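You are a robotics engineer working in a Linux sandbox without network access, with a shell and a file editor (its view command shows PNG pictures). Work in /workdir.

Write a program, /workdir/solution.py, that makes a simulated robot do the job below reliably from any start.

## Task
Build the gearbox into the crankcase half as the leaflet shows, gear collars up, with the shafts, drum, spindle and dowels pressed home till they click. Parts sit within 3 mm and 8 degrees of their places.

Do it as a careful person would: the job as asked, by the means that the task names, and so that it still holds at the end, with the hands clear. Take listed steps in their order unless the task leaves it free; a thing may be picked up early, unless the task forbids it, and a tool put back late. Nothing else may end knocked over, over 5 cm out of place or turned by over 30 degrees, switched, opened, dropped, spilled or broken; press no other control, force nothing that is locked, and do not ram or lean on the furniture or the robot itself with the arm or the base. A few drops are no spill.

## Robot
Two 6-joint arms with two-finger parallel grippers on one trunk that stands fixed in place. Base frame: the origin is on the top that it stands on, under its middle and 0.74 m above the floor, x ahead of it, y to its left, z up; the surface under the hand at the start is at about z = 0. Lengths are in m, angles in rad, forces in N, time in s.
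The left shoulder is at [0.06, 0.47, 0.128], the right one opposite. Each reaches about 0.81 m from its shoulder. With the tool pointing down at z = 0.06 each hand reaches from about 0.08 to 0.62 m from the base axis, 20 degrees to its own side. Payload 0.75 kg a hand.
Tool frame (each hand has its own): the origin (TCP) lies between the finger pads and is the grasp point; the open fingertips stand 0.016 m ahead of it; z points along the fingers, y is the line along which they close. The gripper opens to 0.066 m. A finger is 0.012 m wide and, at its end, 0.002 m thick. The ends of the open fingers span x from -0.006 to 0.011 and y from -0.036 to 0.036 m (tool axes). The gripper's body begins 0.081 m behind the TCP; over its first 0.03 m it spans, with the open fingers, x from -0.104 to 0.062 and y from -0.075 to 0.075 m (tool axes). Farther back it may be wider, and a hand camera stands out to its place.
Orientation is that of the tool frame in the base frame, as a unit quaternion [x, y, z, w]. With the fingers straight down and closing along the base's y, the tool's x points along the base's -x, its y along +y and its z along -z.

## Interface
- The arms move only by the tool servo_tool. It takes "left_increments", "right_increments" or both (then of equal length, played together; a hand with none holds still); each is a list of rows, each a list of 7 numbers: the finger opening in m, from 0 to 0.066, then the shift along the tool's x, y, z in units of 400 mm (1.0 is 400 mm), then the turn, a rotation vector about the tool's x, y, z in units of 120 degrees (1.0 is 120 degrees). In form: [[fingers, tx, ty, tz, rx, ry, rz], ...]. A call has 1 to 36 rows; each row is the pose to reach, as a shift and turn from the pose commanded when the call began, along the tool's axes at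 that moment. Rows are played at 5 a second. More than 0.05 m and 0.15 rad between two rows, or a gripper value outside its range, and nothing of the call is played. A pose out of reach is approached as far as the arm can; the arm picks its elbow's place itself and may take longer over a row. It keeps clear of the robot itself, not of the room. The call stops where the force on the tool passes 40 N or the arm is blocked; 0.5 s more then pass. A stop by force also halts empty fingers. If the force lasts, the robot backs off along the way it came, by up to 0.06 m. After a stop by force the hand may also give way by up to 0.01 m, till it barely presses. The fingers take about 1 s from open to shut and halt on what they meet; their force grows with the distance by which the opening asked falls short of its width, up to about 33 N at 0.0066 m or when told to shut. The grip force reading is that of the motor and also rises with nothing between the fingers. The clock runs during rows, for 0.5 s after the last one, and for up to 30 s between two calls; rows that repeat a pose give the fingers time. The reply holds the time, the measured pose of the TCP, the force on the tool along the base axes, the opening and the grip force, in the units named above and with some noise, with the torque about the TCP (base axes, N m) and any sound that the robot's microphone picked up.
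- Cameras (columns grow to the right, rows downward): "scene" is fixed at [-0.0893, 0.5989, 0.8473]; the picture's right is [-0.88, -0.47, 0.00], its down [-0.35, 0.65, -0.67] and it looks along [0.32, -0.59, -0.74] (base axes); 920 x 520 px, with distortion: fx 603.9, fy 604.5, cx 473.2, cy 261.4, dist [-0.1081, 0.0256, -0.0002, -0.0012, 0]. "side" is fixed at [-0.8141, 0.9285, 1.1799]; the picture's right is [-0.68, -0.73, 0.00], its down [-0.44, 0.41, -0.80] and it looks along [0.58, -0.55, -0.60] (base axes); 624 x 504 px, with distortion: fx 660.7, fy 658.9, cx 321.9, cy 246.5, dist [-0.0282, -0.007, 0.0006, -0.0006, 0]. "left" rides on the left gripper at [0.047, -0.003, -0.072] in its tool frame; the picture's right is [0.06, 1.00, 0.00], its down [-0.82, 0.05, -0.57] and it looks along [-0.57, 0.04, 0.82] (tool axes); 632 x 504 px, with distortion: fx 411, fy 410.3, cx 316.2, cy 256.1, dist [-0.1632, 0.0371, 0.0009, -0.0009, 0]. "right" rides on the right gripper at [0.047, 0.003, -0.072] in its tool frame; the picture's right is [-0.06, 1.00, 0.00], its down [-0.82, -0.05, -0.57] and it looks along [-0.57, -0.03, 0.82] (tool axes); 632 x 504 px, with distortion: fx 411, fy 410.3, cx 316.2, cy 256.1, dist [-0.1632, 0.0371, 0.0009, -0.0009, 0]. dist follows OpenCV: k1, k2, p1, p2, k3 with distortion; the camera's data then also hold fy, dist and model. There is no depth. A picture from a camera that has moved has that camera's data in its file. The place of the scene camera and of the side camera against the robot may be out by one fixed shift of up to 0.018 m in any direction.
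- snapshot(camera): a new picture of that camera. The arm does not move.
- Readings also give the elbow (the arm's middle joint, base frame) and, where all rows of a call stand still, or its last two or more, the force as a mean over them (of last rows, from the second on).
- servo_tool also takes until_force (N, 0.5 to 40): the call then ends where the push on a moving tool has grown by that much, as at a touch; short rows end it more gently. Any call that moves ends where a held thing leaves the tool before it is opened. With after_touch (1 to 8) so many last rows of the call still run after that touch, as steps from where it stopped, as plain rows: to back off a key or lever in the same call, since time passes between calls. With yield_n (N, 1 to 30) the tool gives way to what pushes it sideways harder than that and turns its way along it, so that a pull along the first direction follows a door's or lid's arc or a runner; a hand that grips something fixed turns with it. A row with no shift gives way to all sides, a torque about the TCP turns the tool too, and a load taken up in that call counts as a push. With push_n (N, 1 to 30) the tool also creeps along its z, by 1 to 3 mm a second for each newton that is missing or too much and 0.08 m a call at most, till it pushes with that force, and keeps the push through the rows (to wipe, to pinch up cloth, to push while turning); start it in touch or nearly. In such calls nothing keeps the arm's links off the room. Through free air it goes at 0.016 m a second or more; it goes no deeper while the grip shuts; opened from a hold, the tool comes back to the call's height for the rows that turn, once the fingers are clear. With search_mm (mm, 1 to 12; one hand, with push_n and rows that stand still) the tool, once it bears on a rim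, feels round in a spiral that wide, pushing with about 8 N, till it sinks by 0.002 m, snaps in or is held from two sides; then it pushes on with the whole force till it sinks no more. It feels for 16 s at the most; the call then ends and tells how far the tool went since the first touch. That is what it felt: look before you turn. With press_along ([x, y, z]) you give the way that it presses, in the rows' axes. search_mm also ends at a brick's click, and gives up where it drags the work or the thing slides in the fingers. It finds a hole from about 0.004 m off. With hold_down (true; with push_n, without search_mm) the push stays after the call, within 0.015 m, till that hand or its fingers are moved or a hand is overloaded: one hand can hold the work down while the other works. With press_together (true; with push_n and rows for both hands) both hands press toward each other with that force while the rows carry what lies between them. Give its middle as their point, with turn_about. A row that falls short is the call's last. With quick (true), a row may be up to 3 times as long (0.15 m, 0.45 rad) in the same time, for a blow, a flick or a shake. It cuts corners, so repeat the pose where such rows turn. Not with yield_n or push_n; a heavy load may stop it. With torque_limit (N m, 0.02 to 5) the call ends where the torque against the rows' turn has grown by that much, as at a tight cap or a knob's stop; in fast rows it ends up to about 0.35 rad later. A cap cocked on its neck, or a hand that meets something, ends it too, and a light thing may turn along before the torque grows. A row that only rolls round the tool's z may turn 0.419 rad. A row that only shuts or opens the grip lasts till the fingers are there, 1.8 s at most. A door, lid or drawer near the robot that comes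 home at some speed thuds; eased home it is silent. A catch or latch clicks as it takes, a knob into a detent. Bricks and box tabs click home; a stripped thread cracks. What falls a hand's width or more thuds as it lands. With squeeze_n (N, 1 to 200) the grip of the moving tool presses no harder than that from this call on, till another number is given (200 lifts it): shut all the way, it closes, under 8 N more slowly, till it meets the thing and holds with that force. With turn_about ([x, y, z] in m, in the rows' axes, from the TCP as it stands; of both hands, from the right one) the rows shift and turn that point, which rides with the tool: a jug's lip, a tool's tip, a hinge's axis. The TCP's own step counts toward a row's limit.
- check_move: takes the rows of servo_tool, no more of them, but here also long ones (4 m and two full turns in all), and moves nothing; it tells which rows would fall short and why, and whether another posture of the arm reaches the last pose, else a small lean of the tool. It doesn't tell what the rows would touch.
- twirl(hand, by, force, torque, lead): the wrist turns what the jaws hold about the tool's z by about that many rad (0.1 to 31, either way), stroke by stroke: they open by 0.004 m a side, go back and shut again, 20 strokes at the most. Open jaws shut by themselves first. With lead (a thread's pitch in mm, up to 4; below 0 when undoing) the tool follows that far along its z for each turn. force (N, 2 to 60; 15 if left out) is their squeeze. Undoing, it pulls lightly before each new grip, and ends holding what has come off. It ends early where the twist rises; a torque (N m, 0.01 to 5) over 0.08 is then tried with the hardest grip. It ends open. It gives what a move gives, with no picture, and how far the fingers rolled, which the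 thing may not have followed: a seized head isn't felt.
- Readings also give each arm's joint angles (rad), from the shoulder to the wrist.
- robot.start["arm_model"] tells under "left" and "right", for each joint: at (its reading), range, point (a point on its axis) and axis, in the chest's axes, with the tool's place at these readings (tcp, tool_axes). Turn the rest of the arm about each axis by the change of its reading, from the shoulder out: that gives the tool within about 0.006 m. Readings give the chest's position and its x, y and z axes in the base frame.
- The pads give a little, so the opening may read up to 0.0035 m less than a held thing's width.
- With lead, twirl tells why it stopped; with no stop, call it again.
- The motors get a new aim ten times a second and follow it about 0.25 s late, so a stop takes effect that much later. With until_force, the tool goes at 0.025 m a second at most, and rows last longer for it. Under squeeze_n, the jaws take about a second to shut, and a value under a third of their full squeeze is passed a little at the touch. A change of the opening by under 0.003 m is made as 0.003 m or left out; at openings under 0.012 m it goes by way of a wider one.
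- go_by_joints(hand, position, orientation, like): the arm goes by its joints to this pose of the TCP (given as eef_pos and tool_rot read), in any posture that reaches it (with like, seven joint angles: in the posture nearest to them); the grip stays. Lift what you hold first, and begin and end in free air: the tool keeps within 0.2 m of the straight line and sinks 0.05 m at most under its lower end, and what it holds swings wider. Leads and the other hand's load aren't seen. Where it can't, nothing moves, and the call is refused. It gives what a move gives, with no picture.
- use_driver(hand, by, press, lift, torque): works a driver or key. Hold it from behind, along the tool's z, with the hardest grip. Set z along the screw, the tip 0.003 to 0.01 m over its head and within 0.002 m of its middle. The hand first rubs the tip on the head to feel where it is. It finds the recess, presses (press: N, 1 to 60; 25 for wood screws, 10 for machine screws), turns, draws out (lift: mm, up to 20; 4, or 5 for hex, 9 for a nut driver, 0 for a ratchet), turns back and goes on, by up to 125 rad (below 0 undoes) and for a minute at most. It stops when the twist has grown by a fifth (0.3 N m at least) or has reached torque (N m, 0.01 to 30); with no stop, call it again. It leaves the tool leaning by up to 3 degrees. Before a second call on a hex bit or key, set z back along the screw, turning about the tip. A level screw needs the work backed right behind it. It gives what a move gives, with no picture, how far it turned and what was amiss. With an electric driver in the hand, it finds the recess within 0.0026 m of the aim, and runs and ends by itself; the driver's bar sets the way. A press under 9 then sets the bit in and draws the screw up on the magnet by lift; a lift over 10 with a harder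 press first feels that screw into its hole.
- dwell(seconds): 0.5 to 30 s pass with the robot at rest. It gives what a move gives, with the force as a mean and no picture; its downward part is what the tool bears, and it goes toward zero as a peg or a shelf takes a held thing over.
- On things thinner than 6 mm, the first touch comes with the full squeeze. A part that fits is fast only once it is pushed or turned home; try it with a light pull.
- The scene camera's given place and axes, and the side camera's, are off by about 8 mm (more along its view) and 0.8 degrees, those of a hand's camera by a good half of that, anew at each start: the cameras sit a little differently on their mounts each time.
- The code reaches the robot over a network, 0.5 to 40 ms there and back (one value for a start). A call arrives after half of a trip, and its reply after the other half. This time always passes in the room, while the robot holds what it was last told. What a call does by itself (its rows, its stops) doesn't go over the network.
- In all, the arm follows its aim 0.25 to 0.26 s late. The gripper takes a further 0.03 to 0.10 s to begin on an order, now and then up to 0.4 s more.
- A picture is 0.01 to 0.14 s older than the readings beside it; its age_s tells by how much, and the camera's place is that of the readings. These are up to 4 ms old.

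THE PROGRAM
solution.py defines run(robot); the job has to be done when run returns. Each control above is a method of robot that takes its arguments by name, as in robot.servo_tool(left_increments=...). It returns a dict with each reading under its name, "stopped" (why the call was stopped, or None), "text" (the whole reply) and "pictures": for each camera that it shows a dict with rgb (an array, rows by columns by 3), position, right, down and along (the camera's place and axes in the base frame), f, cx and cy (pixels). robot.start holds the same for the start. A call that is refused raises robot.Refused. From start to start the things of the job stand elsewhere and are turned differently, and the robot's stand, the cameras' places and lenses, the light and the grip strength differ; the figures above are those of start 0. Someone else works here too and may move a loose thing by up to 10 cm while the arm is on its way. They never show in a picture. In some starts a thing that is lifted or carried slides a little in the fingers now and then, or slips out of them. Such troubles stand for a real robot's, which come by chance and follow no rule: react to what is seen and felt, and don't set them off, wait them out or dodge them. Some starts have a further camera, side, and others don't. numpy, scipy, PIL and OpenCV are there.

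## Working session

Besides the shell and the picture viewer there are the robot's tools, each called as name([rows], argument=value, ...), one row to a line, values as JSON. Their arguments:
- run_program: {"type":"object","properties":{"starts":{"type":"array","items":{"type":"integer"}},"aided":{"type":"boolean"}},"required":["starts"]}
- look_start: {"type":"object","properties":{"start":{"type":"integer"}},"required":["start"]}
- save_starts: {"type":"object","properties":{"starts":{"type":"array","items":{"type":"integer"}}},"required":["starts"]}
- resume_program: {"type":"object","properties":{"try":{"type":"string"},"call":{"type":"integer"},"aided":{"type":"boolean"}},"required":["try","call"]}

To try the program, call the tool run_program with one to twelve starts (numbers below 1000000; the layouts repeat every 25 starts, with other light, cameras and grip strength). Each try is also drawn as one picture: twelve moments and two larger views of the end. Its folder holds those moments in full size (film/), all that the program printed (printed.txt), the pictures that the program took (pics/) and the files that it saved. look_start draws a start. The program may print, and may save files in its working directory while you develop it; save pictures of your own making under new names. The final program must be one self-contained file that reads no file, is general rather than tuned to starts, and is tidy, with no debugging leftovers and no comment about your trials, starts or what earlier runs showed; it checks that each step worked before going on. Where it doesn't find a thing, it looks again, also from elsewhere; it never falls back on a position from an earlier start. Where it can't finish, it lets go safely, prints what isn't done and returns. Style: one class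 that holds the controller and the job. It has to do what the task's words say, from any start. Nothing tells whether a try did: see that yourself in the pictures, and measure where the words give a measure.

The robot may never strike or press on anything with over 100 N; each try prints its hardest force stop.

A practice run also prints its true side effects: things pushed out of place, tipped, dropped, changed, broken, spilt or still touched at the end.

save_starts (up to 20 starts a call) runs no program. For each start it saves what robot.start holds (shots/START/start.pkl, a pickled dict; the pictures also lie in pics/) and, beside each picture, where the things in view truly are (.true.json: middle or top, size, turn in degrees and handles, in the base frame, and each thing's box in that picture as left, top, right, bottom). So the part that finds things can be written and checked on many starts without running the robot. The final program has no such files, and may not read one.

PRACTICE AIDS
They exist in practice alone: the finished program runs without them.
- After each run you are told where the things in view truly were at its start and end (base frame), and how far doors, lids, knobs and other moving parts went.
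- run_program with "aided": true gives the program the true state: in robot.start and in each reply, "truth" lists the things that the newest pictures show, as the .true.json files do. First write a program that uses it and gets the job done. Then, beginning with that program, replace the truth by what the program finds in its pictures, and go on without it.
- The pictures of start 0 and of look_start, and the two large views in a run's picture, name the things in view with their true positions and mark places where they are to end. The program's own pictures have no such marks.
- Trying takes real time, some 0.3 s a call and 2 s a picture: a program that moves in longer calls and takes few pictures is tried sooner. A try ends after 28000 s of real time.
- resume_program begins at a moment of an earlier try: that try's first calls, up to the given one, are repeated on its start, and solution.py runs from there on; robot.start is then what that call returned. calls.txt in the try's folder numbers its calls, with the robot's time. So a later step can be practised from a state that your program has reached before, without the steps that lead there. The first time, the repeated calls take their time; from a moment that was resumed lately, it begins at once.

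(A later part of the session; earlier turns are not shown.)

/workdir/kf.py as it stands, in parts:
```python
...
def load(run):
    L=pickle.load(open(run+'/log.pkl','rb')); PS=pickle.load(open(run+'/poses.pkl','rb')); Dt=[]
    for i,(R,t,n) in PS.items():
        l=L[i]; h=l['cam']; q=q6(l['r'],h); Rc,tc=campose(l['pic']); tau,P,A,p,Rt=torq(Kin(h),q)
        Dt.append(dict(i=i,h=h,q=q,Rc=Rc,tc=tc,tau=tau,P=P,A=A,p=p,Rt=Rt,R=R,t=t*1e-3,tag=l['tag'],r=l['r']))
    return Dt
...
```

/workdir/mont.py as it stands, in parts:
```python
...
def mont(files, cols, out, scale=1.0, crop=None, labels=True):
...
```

```bash
cd /workdir; cat dev.py; cat mont.py; cat vis.py; cat solution.py; cat tmp/cal.py
```

```text
import numpy as np, pickle, time, os, sys, cv2
from scipy.spatial.transform import Rotation as Rot, Slerp
np.set_printoptions(precision=4, suppress=True, linewidth=160)
DOWN = np.diag([-1.,1,-1])
def rz(a): return Rot.from_euler('z',a).as_matrix()
def ry(a): return Rot.from_euler('y',a).as_matrix()
def rx(a): return Rot.from_euler('x',a).as_matrix()
def rv(v): return Rot.from_rotvec(v).as_matrix()
def logr(R): return Rot.from_matrix(R).as_rotvec()
D=np.deg2rad
class Dev:
    def __init__(s, robot):
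        s.robot=robot; s.r=dict(robot.start); s.grip={h:min(.066,s.r[h+'_width']) for h in ('left','right')}
        s.log=[]; s.n=0
    def pose(s,h): return np.array(s.r[h+'_eef_pos']), Rot.from_quat(s.r[h+'_tool_rot']).as_matrix()
    def upd(s,r):
        s.r.update(r); s.n+=1
        if r.get('stopped'): print('STOPPED',r['stopped'])
        return r
    def rows(s,h,dp,dr,g=None,step=.03,astep=.12,hold=1,**kw):
        """dp, dr in tool axes"""
        if g is not None: s.grip[h]=g
        n=int(max(1,np.ceil(np.linalg.norm(dp)/step),np.ceil(np.linalg.norm(dr)/astep)))
        if n+hold>36:
            n=36-hold
        rows=[[s.grip[h],*(np.array(dp)*k/n/.4),*(np.array(dr)*k/n/D(120))] for k in list(range(1,n+1))+[n]*hold]
        rows=[[float(x) for x in r] for r in rows]
        return s.upd(s.robot.servo_tool(**{h+'_increments':rows},**kw))
    def move(s,h,p,R=None,g=None,**kw):
        p0,R0=s.pose(h)
        if R is None: R=R0
        return s.rows(h,R0.T@(np.array(p)-p0),logr(R0.T@R),g,**kw)
    def rel(s,h,d,g=None,**kw):
        p0,R0=s.pose(h)
        return s.rows(h,R0.T@np.array(d),np.zeros(3),g,**kw)
    def snap(s,c,tag=''):
        r=s.robot.snapshot(camera=c); s.n+=1
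        pic=r['pictures'][c]
        s.log.append(dict(n=s.n,cam=c,tag=tag,pic=pic,truth=r.get('truth'),r={k:v for k,v in s.r.items() if k not in('pictures','text','truth')}))
        return pic
    def show(s,h,tag=''):
        p,R=s.pose(h)
        print(s.n,tag,h,'p',p*1000,'rot',np.rad2deg(logr(R@DOWN.T)).round(1),'F',s.r[h+'_wrist_force'],'w',s.r[h+'_width'],s.r[h+'_gripper_force'],'q',s.r[h+'_joint angles'])
    def save(s): pickle.dump(s.log,open('log.pkl','wb'))

SH=0.1279
class Kin:
    LIM=np.array([[-3.054,3.054],[-1.815,1.2217],[.035,3.106],[-3.054,3.054],[-1.8326,2.199],[-3.054,3.054]])
    def __init__(s,h):
        s.s=-1 if h=='left' else 1; y=-.47*s.s
        s.pt=np.array([[.06,y,SH],[.06,y,SH],[.1195,y,SH+.3],[.1195,y,SH+.6],[.1195,y,SH+.6],[.1195,y,SH+.6]])
        s.ax=np.array([[0,0,s.s],[0,1,0],[0,1,0],[0,0,s.s],[0,1,0],[0,0,s.s]],float)
        s.tcp=np.array([.1195,y,SH+.7997])
    def fk(s,q):
        R=np.eye(3); t=np.zeros(3); P=[];A=[]
        for j in range(6):
            P.append(R@s.pt[j]+t); A.append(R@s.ax[j])
            Rj=rv(s.ax[j]*q[j]); t=t+R@(s.pt[j]-Rj@s.pt[j]); R=R@Rj
        p=R@s.tcp+t; P=np.array(P); A=np.array(A)
        return p,R,np.r_[np.cross(A,p-P).T,A.T],P
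    def ik(s,p,R,q0=None):
        W=p-.1997*R[:,2]-s.pt[0]; a=np.arctan2(W[1],W[0]); r=np.hypot(W[0],W[1]); d=np.hypot(r,W[2]); L1=np.hypot(.0595,.3); o=np.arctan2(.0595,.3)
        c=(d*d-L1*L1-.09)/(2*L1*.3)
        if abs(c)>1: return None
        e=np.arccos(c); q1=np.arctan2(r,W[2])-np.arctan2(.3*np.sin(e),L1+.3*np.cos(e))-o; q2=e+o
        M=(rz(a)@ry(q1+q2)).T@R
        b=np.arccos(np.clip(M[2,2],-1,1)); al=np.arctan2(M[1,2],M[0,2]); ga=np.arctan2(M[2,1],-M[2,0])
        return np.array([a*s.s,q1,q2,al*s.s,b,ga*s.s])
    def margin(s,q): return -1 if q is None else np.minimum(q-s.LIM[:,0],s.LIM[:,1]-q).min()
def q6(r,h): return np.delete(np.array(r[h+'_joint angles']),2)
import cv2, numpy as np, sys
def mont(files, cols, out, scale=1.0, crop=None, labels=True):
    ims=[]
    for f in files:
        im=cv2.imread(f) if isinstance(f,str) else f
        if im is None: im=np.zeros((100,100,3),np.uint8)
        if crop: im=im[crop[1]:crop[3],crop[0]:crop[2]]
        im=cv2.resize(im,None,fx=scale,fy=scale,interpolation=cv2.INTER_AREA if scale<1 else cv2.INTER_CUBIC)
        if labels and isinstance(f,str): cv2.putText(im,f[-28:],(3,12),0,0.4,(0,255,255),1)
        ims.append(im)
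    h=max(i.shape[0] for i in ims); w=max(i.shape[1] for i in ims)
    rows=(len(ims)+cols-1)//cols
    M=np.zeros((rows*h,cols*w,3),np.uint8)
    for k,i in enumerate(ims):
        M[(k//cols)*h:(k//cols)*h+i.shape[0],(k%cols)*w:(k%cols)*w+i.shape[1]]=i
    cv2.imwrite(out,M)
if __name__=='__main__':
    mont(sys.argv[4:],int(sys.argv[2]),sys.argv[1],float(sys.argv[3]))
import numpy as np, cv2, pickle
from scipy.spatial.transform import Rotation as Rot
from scipy.optimize import least_squares
from scipy.ndimage import map_coordinates, gaussian_filter
np.set_printoptions(precision=4, suppress=True, linewidth=170)
def rv(v): return Rot.from_rotvec(v).as_matrix()
def logr(R): return Rot.from_matrix(R).as_rotvec()
def rz(a): return Rot.from_euler('z',a).as_matrix()
def campose(pic):
    R=np.c_[pic['right'],pic['down'],pic['along']]
    u,s,vt=np.linalg.svd(R); return u@vt, np.array(pic['position'])
def intr(pic): return np.r_[pic['f'],pic['fy'],pic['cx'],pic['cy'],pic['dist'][:4]]
def proj(K,R,t,P):
    Q=(np.asarray(P)-t)@R
    x=Q[...,0]/Q[...,2]; y=Q[...,1]/Q[...,2]; r2=x*x+y*y
    k=1+K[4]*r2+K[5]*r2*r2
    xd=x*k+2*K[6]*x*y+K[7]*(r2+2*x*x); yd=y*k+K[6]*(r2+2*y*y)+2*K[7]*x*y
    return np.stack([K[0]*xd+K[2],K[1]*yd+K[3]],-1)
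def rays(K,uv):
    uv=np.asarray(uv,float).reshape(-1,1,2)
    M=np.array([[K[0],0,K[2]],[0,K[1],K[3]],[0,0,1]])
    p=cv2.undistortPointsIter(uv,M,np.r_[K[4:8],0],None,None,(3,40,1e-9)).reshape(-1,2)
    return np.c_[p,np.ones(len(p))]
import sys; sys.path.insert(0,'/workdir')
from dev import *
def run(robot):
    d=Dev(robot); rng=np.random.default_rng(1); moves=[]
    h='right'; k=Kin(h)
    d.move('left',[0.3,0.45,0.25],DOWN)
    p0=np.array([.37,-.06,.15]); R0=rz(D(30))@DOWN
    d.upd(robot.go_by_joints(hand=h,position=list(p0),orientation=list(Rot.from_matrix(R0).as_quat())))
    qc=k.ik(p0,R0); base=qc.copy()
    def play(qs,tag,**kw):
        nonlocal qc
        p,R,_,_=k.fk(qc); rows=[]
        for q in qs:
            p1,R1,_,_=k.fk(q); rows.append([.066,*map(float,R.T@(p1-p)/.4),*map(float,logr(R.T@R1)/D(120))])
        r=d.upd(robot.servo_tool(right_increments=rows,**kw)); qc=qs[-1].copy()
        moves.append(dict(tag=tag,qs=np.array(qs),qc=qc.copy(),q=q6(r,h),F=r[h+'_wrist_force'],M=r[h+'_moment'],p=r[h+'_eef_pos'],t=r['t']))
    for u in [1]*35+[-1]*50+[1]*20:
        play([qc+u*.002],'ramp')
    for i in range(3):
        r=d.upd(robot.dwell(seconds=2)); moves.append(dict(tag='dwell',qc=qc.copy(),q=q6(r,h),F=r[h+'_wrist_force'],M=r[h+'_moment'],p=r[h+'_eef_pos'],t=r['t']))
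    band=np.array([4,15,-11,3,4,5])*1e-3
    for amp,n,rep in ((2.5,12,1),(2.0,16,2),(1.7,24,1)):
        for i in range(14):
            t=base+rng.normal(size=6)*.01
            play([t+band*amp*(1-j/n)*(-1)**(j//rep) for j in range(n+1)],'dither%g'%amp)
    for i in range(20):
        t=base+rng.normal(size=6)*.01
        play([t+np.array([.02,-.04,-.04,.02,.03,.02])*u for u in (.5,1,1)],'away'); play([t+np.array([.02,-.04,-.04,.02,.03,.02])*u for u in (.66,.33,0,0)],'fromabove')
    pickle.dump(moves,open('moves.pkl','wb'))
import sys; sys.path.insert(0,'/workdir')
import pickle, time, gearbox
from gearbox import *
np.set_printoptions(precision=2,suppress=True,linewidth=170)
class Rb: pass
S={}
for run in ('runs/007_start3','runs/008_start3','runs/008_start5'):
    L=pickle.load(open(run+'/log.pkl','rb')); r=Rb(); r.start=L[0]['r']; b=GearboxBuilder(r); t=time.time()
    n=0
    for l in L:
        if l['tag'] in('case','caseclose'): b.sight_case(b.view_of(l['cam'],l['pic'])); n+=1
    print(n,len(b.sightings),(time.time()-t)/n); S[run]=b.sightings; del L
pickle.dump(S,open('tmp/sight.pkl','wb'))
for sets in ([S['runs/007_start3']+S['runs/008_start3']],[S['runs/008_start5']]):
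    def f(x,sg=sets[0]):
        r=[]
        for s in sg:
            k=0 if s.hand=='left' else 12
            T=arm_chain(s.hand,s.joints+x[k:k+6]*.03+np.r_[0,x[28:33]]*1e-3*gravity_torque(s.hand,s.joints))[0]@CAMERA_MOUNT[s.hand]@motion(x[k+6:k+12]*[4,4,4,.005,.005,.005])@s.seen
            r.append(s.weight@twist_of(inverse(T)@shift(375+x[24],x[25],x[26]*.3)@turn(Z*x[27]*.01)))
        return np.concatenate(r+[x[:24],x[26:27],x[28:]*.05])
    s=least_squares(f,np.zeros(33),max_nfev=12); C=np.linalg.inv(s.jac.T@s.jac)
    print('rms',np.sqrt(np.mean(s.fun**2)),'case',s.x[24:28],'flex',s.x[28:],'+-',np.sqrt(np.diag(C))[28:])
    for k in (0,12): print(s.x[k:k+6]*.03/DEG,s.x[k+6:k+9]*4,s.x[k+9:k+12]*.005/DEG)
```

View /workdir/start0/pics/000_scene.png

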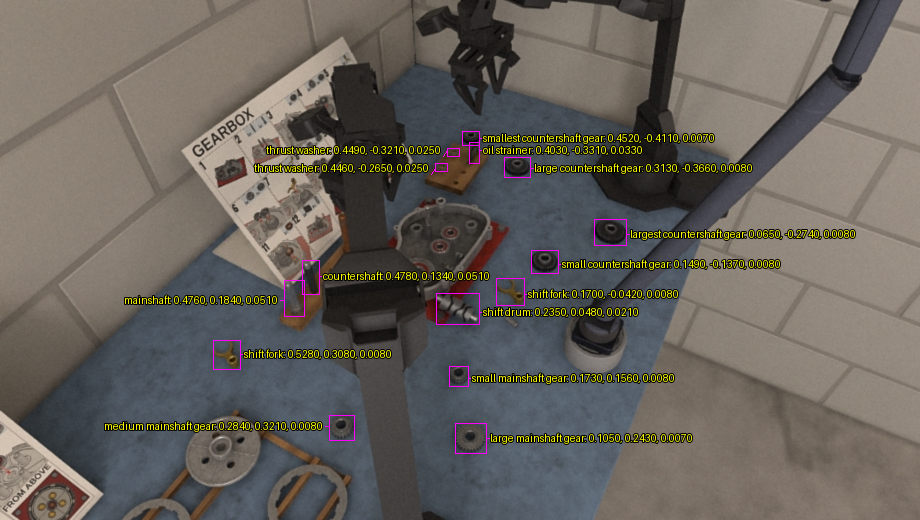

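```bash
cd /workdir; ls runs runs/005_start3/pics runs/006_start3/pics runs/007_start3 shots/3 shots/3/pics; cat shots/3/pics/*scene*true.json | head -80
```

```text
runs:
003_start3
004_start3
005_start3
006_start3
007_start3
008_start3
008_start5
009_start5
010_start5

runs/005_start3/pics:
000_left.json
000_left.png
000_right.json
000_right.png
000_scene.json
000_scene.png
000_side.json
000_side.png
004_left.json
004_left.png
006_left.json
006_left.png
008_left.json
008_left.png
011_left.json
011_left.png
013_left.json
013_left.png
016_left.json
016_left.png
019_left.json
019_left.png
021_left.json
021_left.png
023_left.json
023_left.png
029_right.json
029_right.png
031_right.json
031_right.png
033_right.json
033_right.png

runs/006_start3/pics:
000_left.json
000_left.png
000_right.json
000_right.png
000_scene.json
000_scene.png
000_side.json
000_side.png
005_left.json
005_left.png
007_left.json
007_left.png
011_left.json
011_left.png
013_left.json
013_left.png
016_left.json
016_left.png
019_left.json
019_left.png
026_right.json
026_right.png
029_right.json
029_right.png
032_right.json
032_right.png
034_right.json
034_right.png
038_right.json
038_right.png
040_right.json
040_right.png

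runs/007_start3:
calls.txt
film
film.png
log.pkl
pics
poses.pkl
printed.txt
solution.py

shots/3:
pics
start.pkl

shots/3/pics:
000_left.json
000_left.png
000_left.true.json
000_right.json
000_right.png
000_right.true.json
000_scene.json
000_scene.png
000_scene.true.json
000_side.json
000_side.png
000_side.true.json
{"time_s": 0.0, "things": [{"name": "largest countershaft gear", "centre": [0.168, -0.218, 0.008], "size": [0.058, 0.058, 0.016], "yaw": 89.0, "tilt": 0, "foot_top_z": [0.0, 0.016], "box": [501, 163, 518, 179]}, {"name": "large countershaft gear", "centre": [0.612, -0.259, 0.008], "size": [0.052, 0.052, 0.016], "yaw": -4.0, "tilt": 0, "foot_top_z": [0.0, 0.016], "box": [325, 199, 346, 214]}, {"name": "small countershaft gear", "centre": [0.199, -0.353, 0.008], "size": [0.046, 0.046, 0.016], "yaw": 31.0, "tilt": 0, "foot_top_z": [0.0, 0.016], "box": [472, 133, 491, 147]}, {"name": "smallest countershaft gear", "centre": [0.359, -0.424, 0.007], "size": [0.037, 0.037, 0.013], "yaw": 67.0, "tilt": 0, "foot_top_z": [0.0, 0.013], "box": [411, 136, 423, 144]}, {"name": "small mainshaft gear", "centre": [0.602, 0.341, 0.008], "size": [0.026, 0.026, 0.016], "yaw": -12.0, "tilt": 0, "foot_top_z": [0.0, 0.016], "box": [399, 449, 416, 469]}, {"name": "medium mainshaft gear", "centre": [0.251, 0.0, 0.008], "size": [0.032, 0.032, 0.016], "yaw": 156.0, "tilt": 0, "foot_top_z": [0.0, 0.016], "box": [508, 243, 525, 259]}, {"name": "large mainshaft gear", "centre": [0.145, 0.223, 0.007], "size": [0.042, 0.042, 0.013], "yaw": -76.0, "tilt": 0, "foot_top_z": [0.0, 0.013], "box": [595, 310, 619, 332]}, {"name": "kick pinion", "centre": [0.514, 0.103, 0.005], "size": [0.029, 0.029, 0.01], "yaw": 34.0, "tilt": 0, "foot_top_z": [0.0, 0.01], "box": [407, 319, 425, 337]}, {"name": "shift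 fork", "centre": [0.234, 0.3, 0.008], "size": [0.055, 0.034, 0.016], "yaw": -140.0, "tilt": 0, "foot_top_z": [0.0, 0.016], "box": [577, 353, 599, 382]}, {"name": "shift fork", "centre": [0.137, 0.023, 0.008], "size": [0.055, 0.034, 0.016], "yaw": 93.0, "tilt": 0, "foot_top_z": [0.0, 0.016], "box": [559, 232, 579, 257]}, {"name": "thrust washer", "centre": [0.423, -0.24, 0.025], "size": [0.026, 0.026, 0.002], "yaw": -101.0, "tilt": 0, "foot_top_z": [0.024, 0.026], "box": [405, 184, 416, 193]}, {"name": "thrust washer", "centre": [0.413, -0.295, 0.025], "size": [0.026, 0.026, 0.002], "yaw": -101.0, "tilt": 0, "foot_top_z": [0.024, 0.026], "box": [403, 167, 414, 176]}, {"name": "oil strainer", "centre": [0.366, -0.294, 0.033], "size": [0.036, 0.005, 0.034], "yaw": -101.0, "tilt": 0, "foot_top_z": [0.016, 0.05], "box": [424, 154, 429, 174]}, {"name": "mainshaft", "centre": [0.497, 0.346, 0.051], "size": [0.02, 0.02, 0.089], "yaw": -91.0, "tilt": 0, "foot_top_z": [0.006, 0.095], "box": [458, 425, 471, 446]}, {"name": "countershaft", "centre": [0.497, 0.296, 0.051], "size": [0.015, 0.015, 0.089], "yaw": -91.0, "tilt": 0, "foot_top_z": [0.006, 0.095], "box": [450, 396, 460, 417]}, {"name": "shift drum", "centre": [0.377, 0.238, 0.015], "size": [0.03, 0.03, 0.08], "yaw": -48.0, "tilt": 90, "foot_top_z": [0.0, 0.03], "box": [485, 350, 525, 377]}]}
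```

```bash
cd /workdir; python -c "
import pickle,cv2,numpy as np
from mont import mont
L=pickle.load(open('runs/007_start3/log.pkl','rb'))
print([(i,l['tag'],l['cam']) for i,l in enumerate(L)])
for i,l in enumerate(L): cv2.imwrite('tmp/l7_%02d.png'%i,l['pic']['rgb'][...,::-1])
mont(['tmp/l7_%02d.png'%i for i in (0,3,8,12,15,30)],3,'tmp/m.png',1.0)
"
```

```text
[(0, 'case', 'right'), (1, 'case', 'right'), (2, 'case', 'right'), (3, 'case', 'right'), (4, 'case', 'right'), (5, 'case', 'right'), (6, 'case', 'right'), (7, 'case', 'right'), (8, 'case', 'right'), (9, 'case', 'right'), (10, 'caseclose', 'right'), (11, 'caseclose', 'right'), (12, 'caseclose', 'right'), (13, 'caseclose', 'right'), (14, 'caseclose', 'right'), (15, 'caseclose', 'right'), (16, 'caseclose', 'right'), (17, 'caseclose', 'right'), (18, 'rack2', 'right'), (19, 'rack2', 'right'), (20, 'rack2', 'right'), (21, 'rack2', 'right'), (22, 'gear', 'right'), (23, 'gear', 'right'), (24, 'gear', 'right'), (25, 'gear', 'right'), (26, 'gear', 'right'), (27, 'gear', 'right'), (28, 'case', 'left'), (29, 'case', 'left'), (30, 'case', 'left'), (31, 'case', 'left'), (32, 'case', 'left'), (33, 'case', 'left'), (34, 'case', 'left'), (35, 'case', 'left'), (36, 'case', 'left'), (37, 'case', 'left'), (38, 'rack1', 'left'), (39, 'rack1', 'left'), (40, 'rack1', 'left'), (41, 'rack1', 'left'), (42, 'rack1', 'left'), (43, 'rack1', 'left'), (44, 'drum', 'left'), (45, 'drum', 'left'), (46, 'drum', 'left'), (47, 'fork', 'left'), (48, 'fork', 'left'), (49, 'fork', 'left'), (50, 'gear', 'left'), (51, 'gear', 'left'), (52, 'gear', 'left'), (53, 'gear', 'left'), (54, 'gear', 'left'), (55, 'gear', 'left'), (56, 'fingers', 'left'), (57, 'fingers', 'right'), (58, 'fingers', 'left'), (59, 'fingers', 'right'), (60, 'fingers', 'left'), (61,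 'fingers', 'right'), (62, 'fingers', 'left'), (63, 'fingers', 'right'), (64, 'fingers', 'left'), (65, 'fingers', 'right')]
```

View /workdir/tmp/m.png

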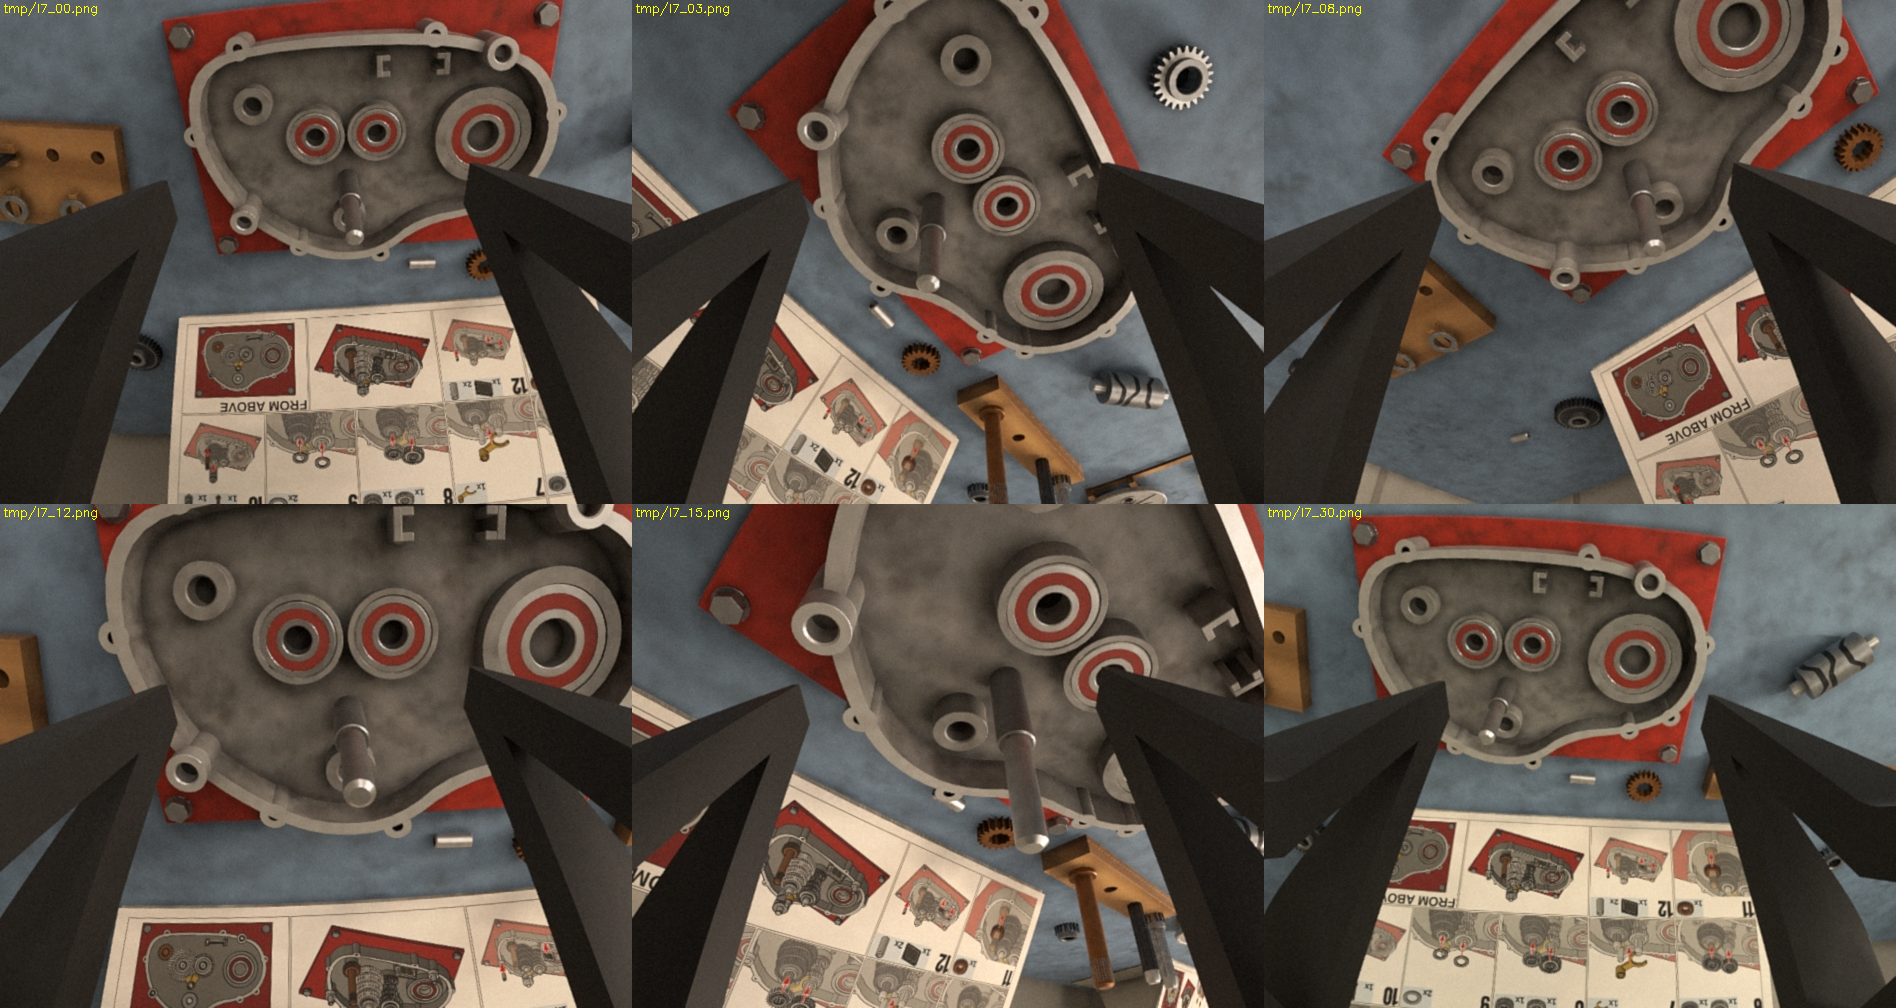

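```bash
cd /workdir; python -c "
from mont import mont
mont(['tmp/l7_%02d.png'%i for i in (18,20,22,39,41,44,47,50,53)],3,'tmp/m.png',1.0)
import cv2
mont([cv2.imread('runs/006_start3/pics/%s.png'%n)[::-1,::-1].copy() for n in ('005_left','007_left','011_left','013_left','016_left','019_left','026_right','029_right','032_right')],3,'tmp/m2.png',1.0)
"
```

```text
(no output)
```

View /workdir/tmp/m.png

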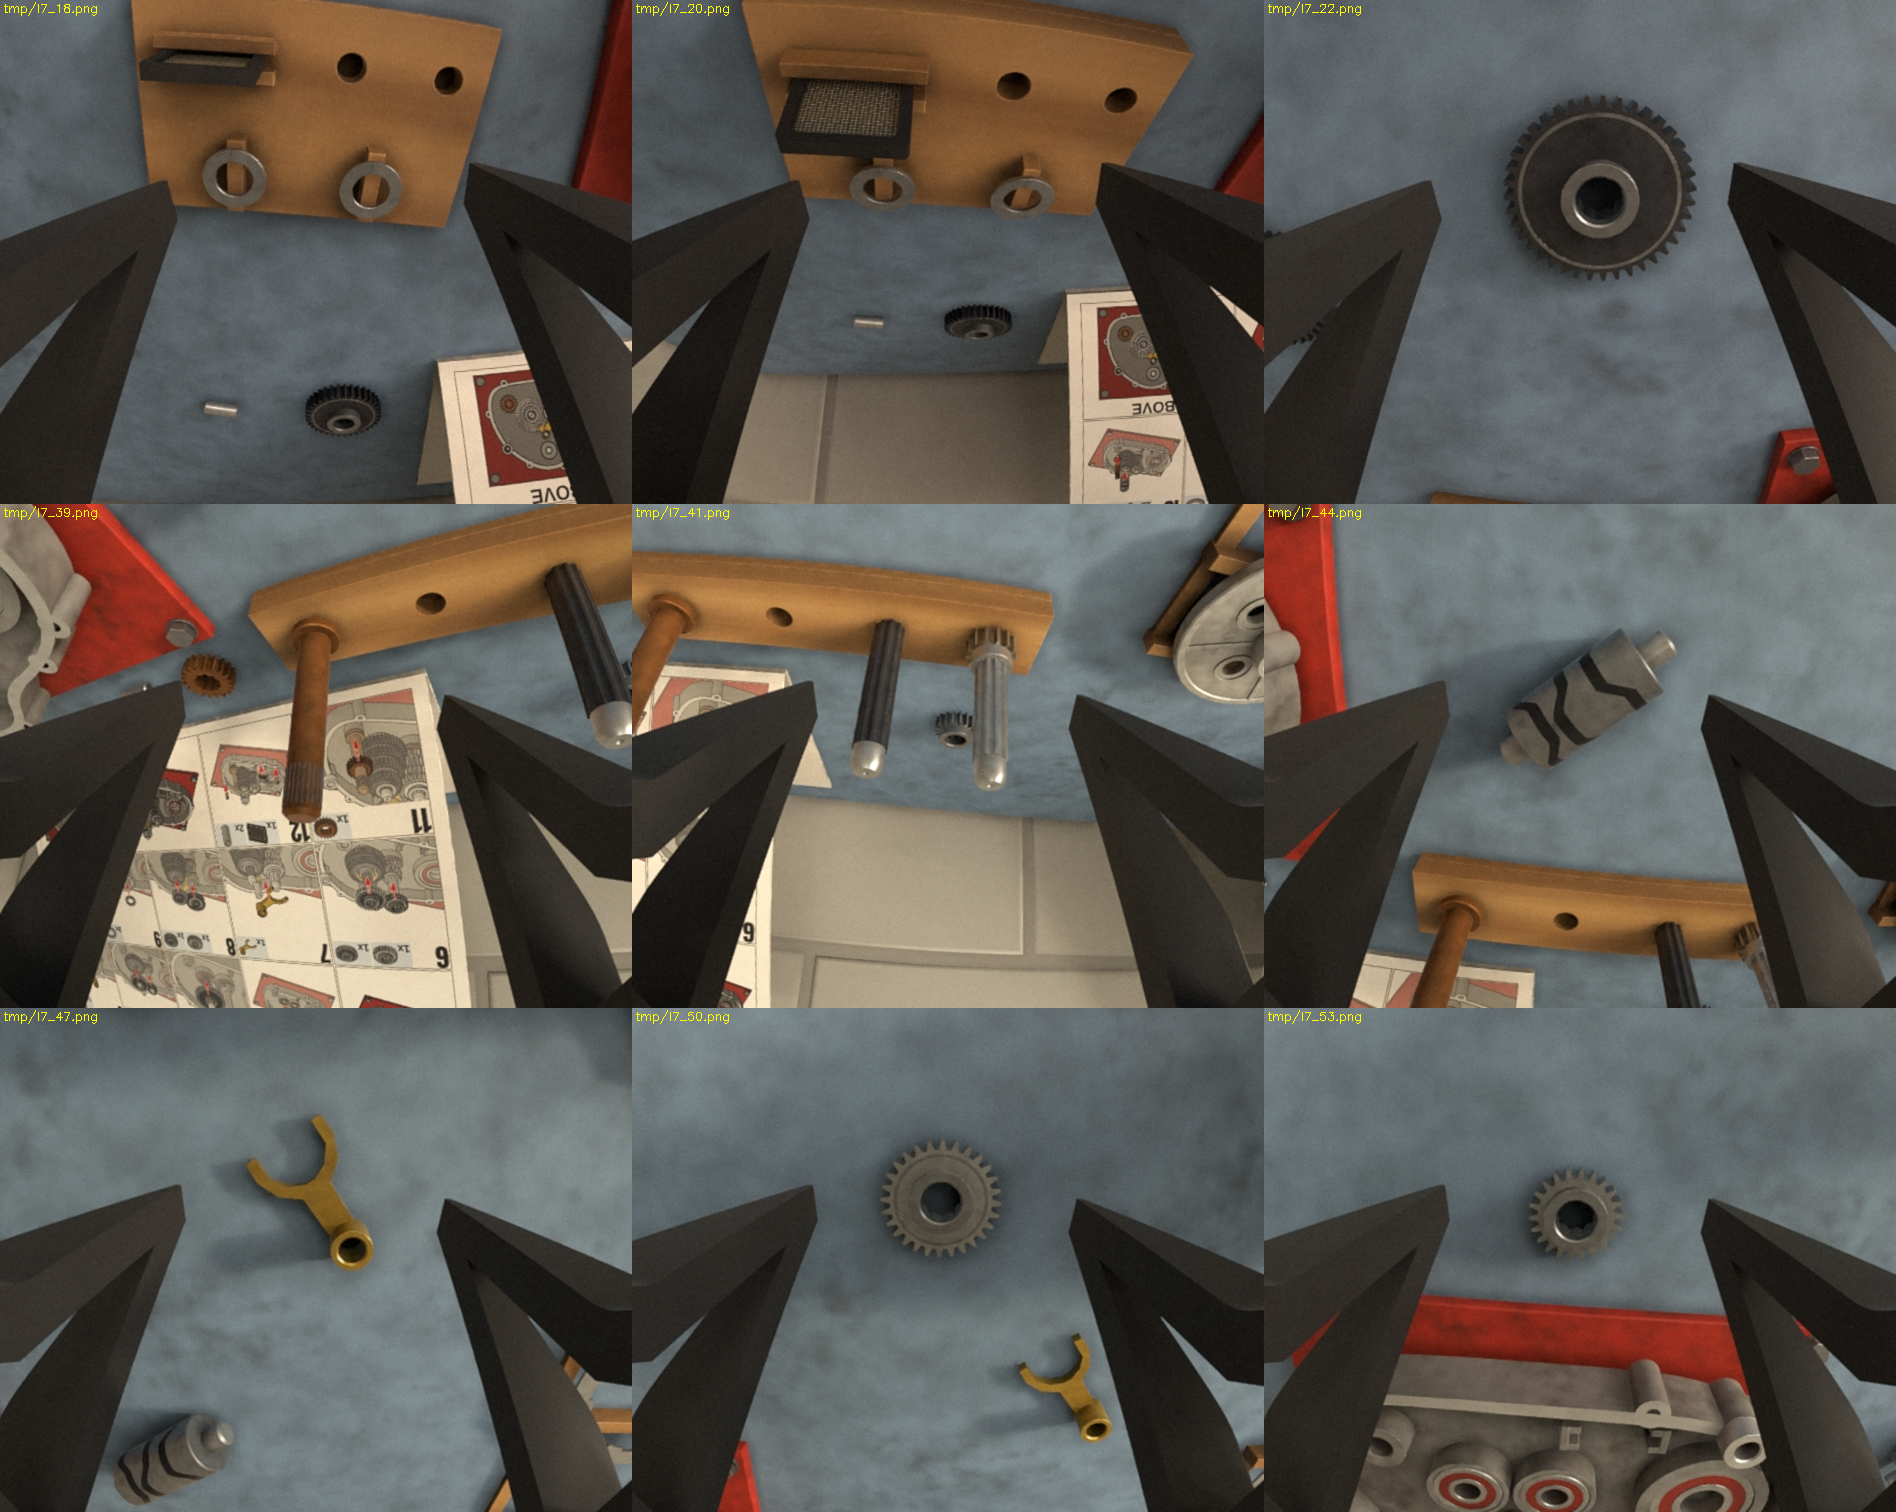

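View /workdir/tmp/m2.png

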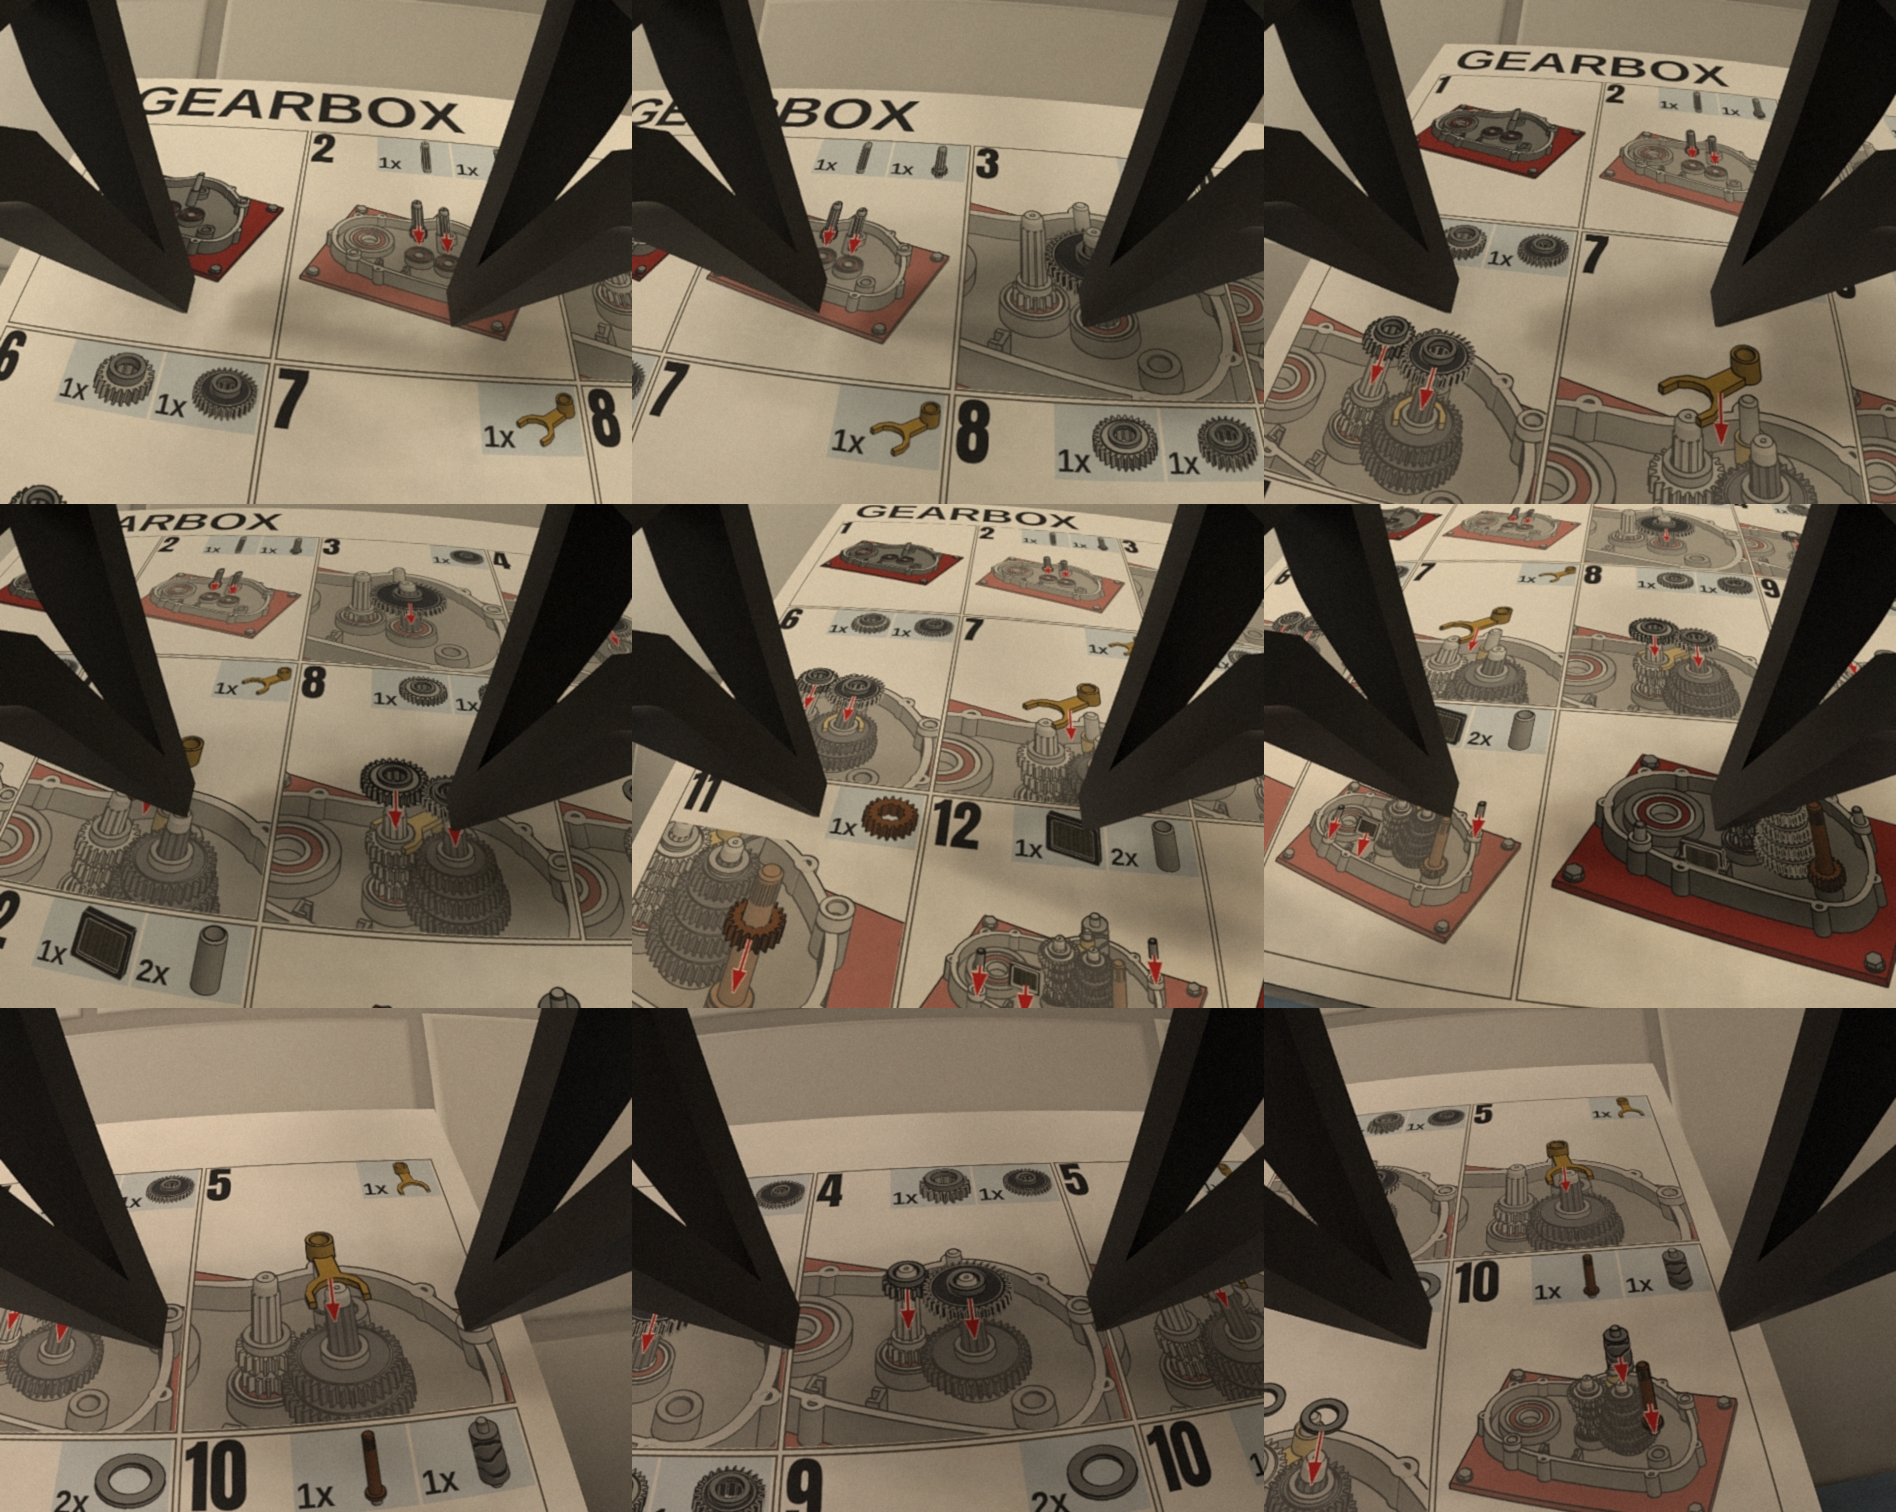

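```bash
cd /workdir; python -c "
from mont import mont
import cv2
def R(n): return cv2.imread('runs/006_start3/pics/%s.png'%n)[::-1,::-1].copy()
a=R('026_right')[400:500,440:540]; b=R('032_right')[225:325,360:460]; c=R('032_right')[300:400,305:405]
d=cv2.imread('tmp/l7_44.png')[100:300,220:420]
ims=[cv2.resize(x,(500,500),interpolation=cv2.INTER_CUBIC) for x in (a,b,c,d)]
ims+=[cv2.resize(R(n),(627,500))[:, 60:560] for n in ('034_right','038_right','040_right')]+[cv2.resize(cv2.imread('tmp/l7_45.png'),(627,500))[:,60:560]]
mont(ims,4,'tmp/m.png',1.0)
"
```

```text
(no output)
```

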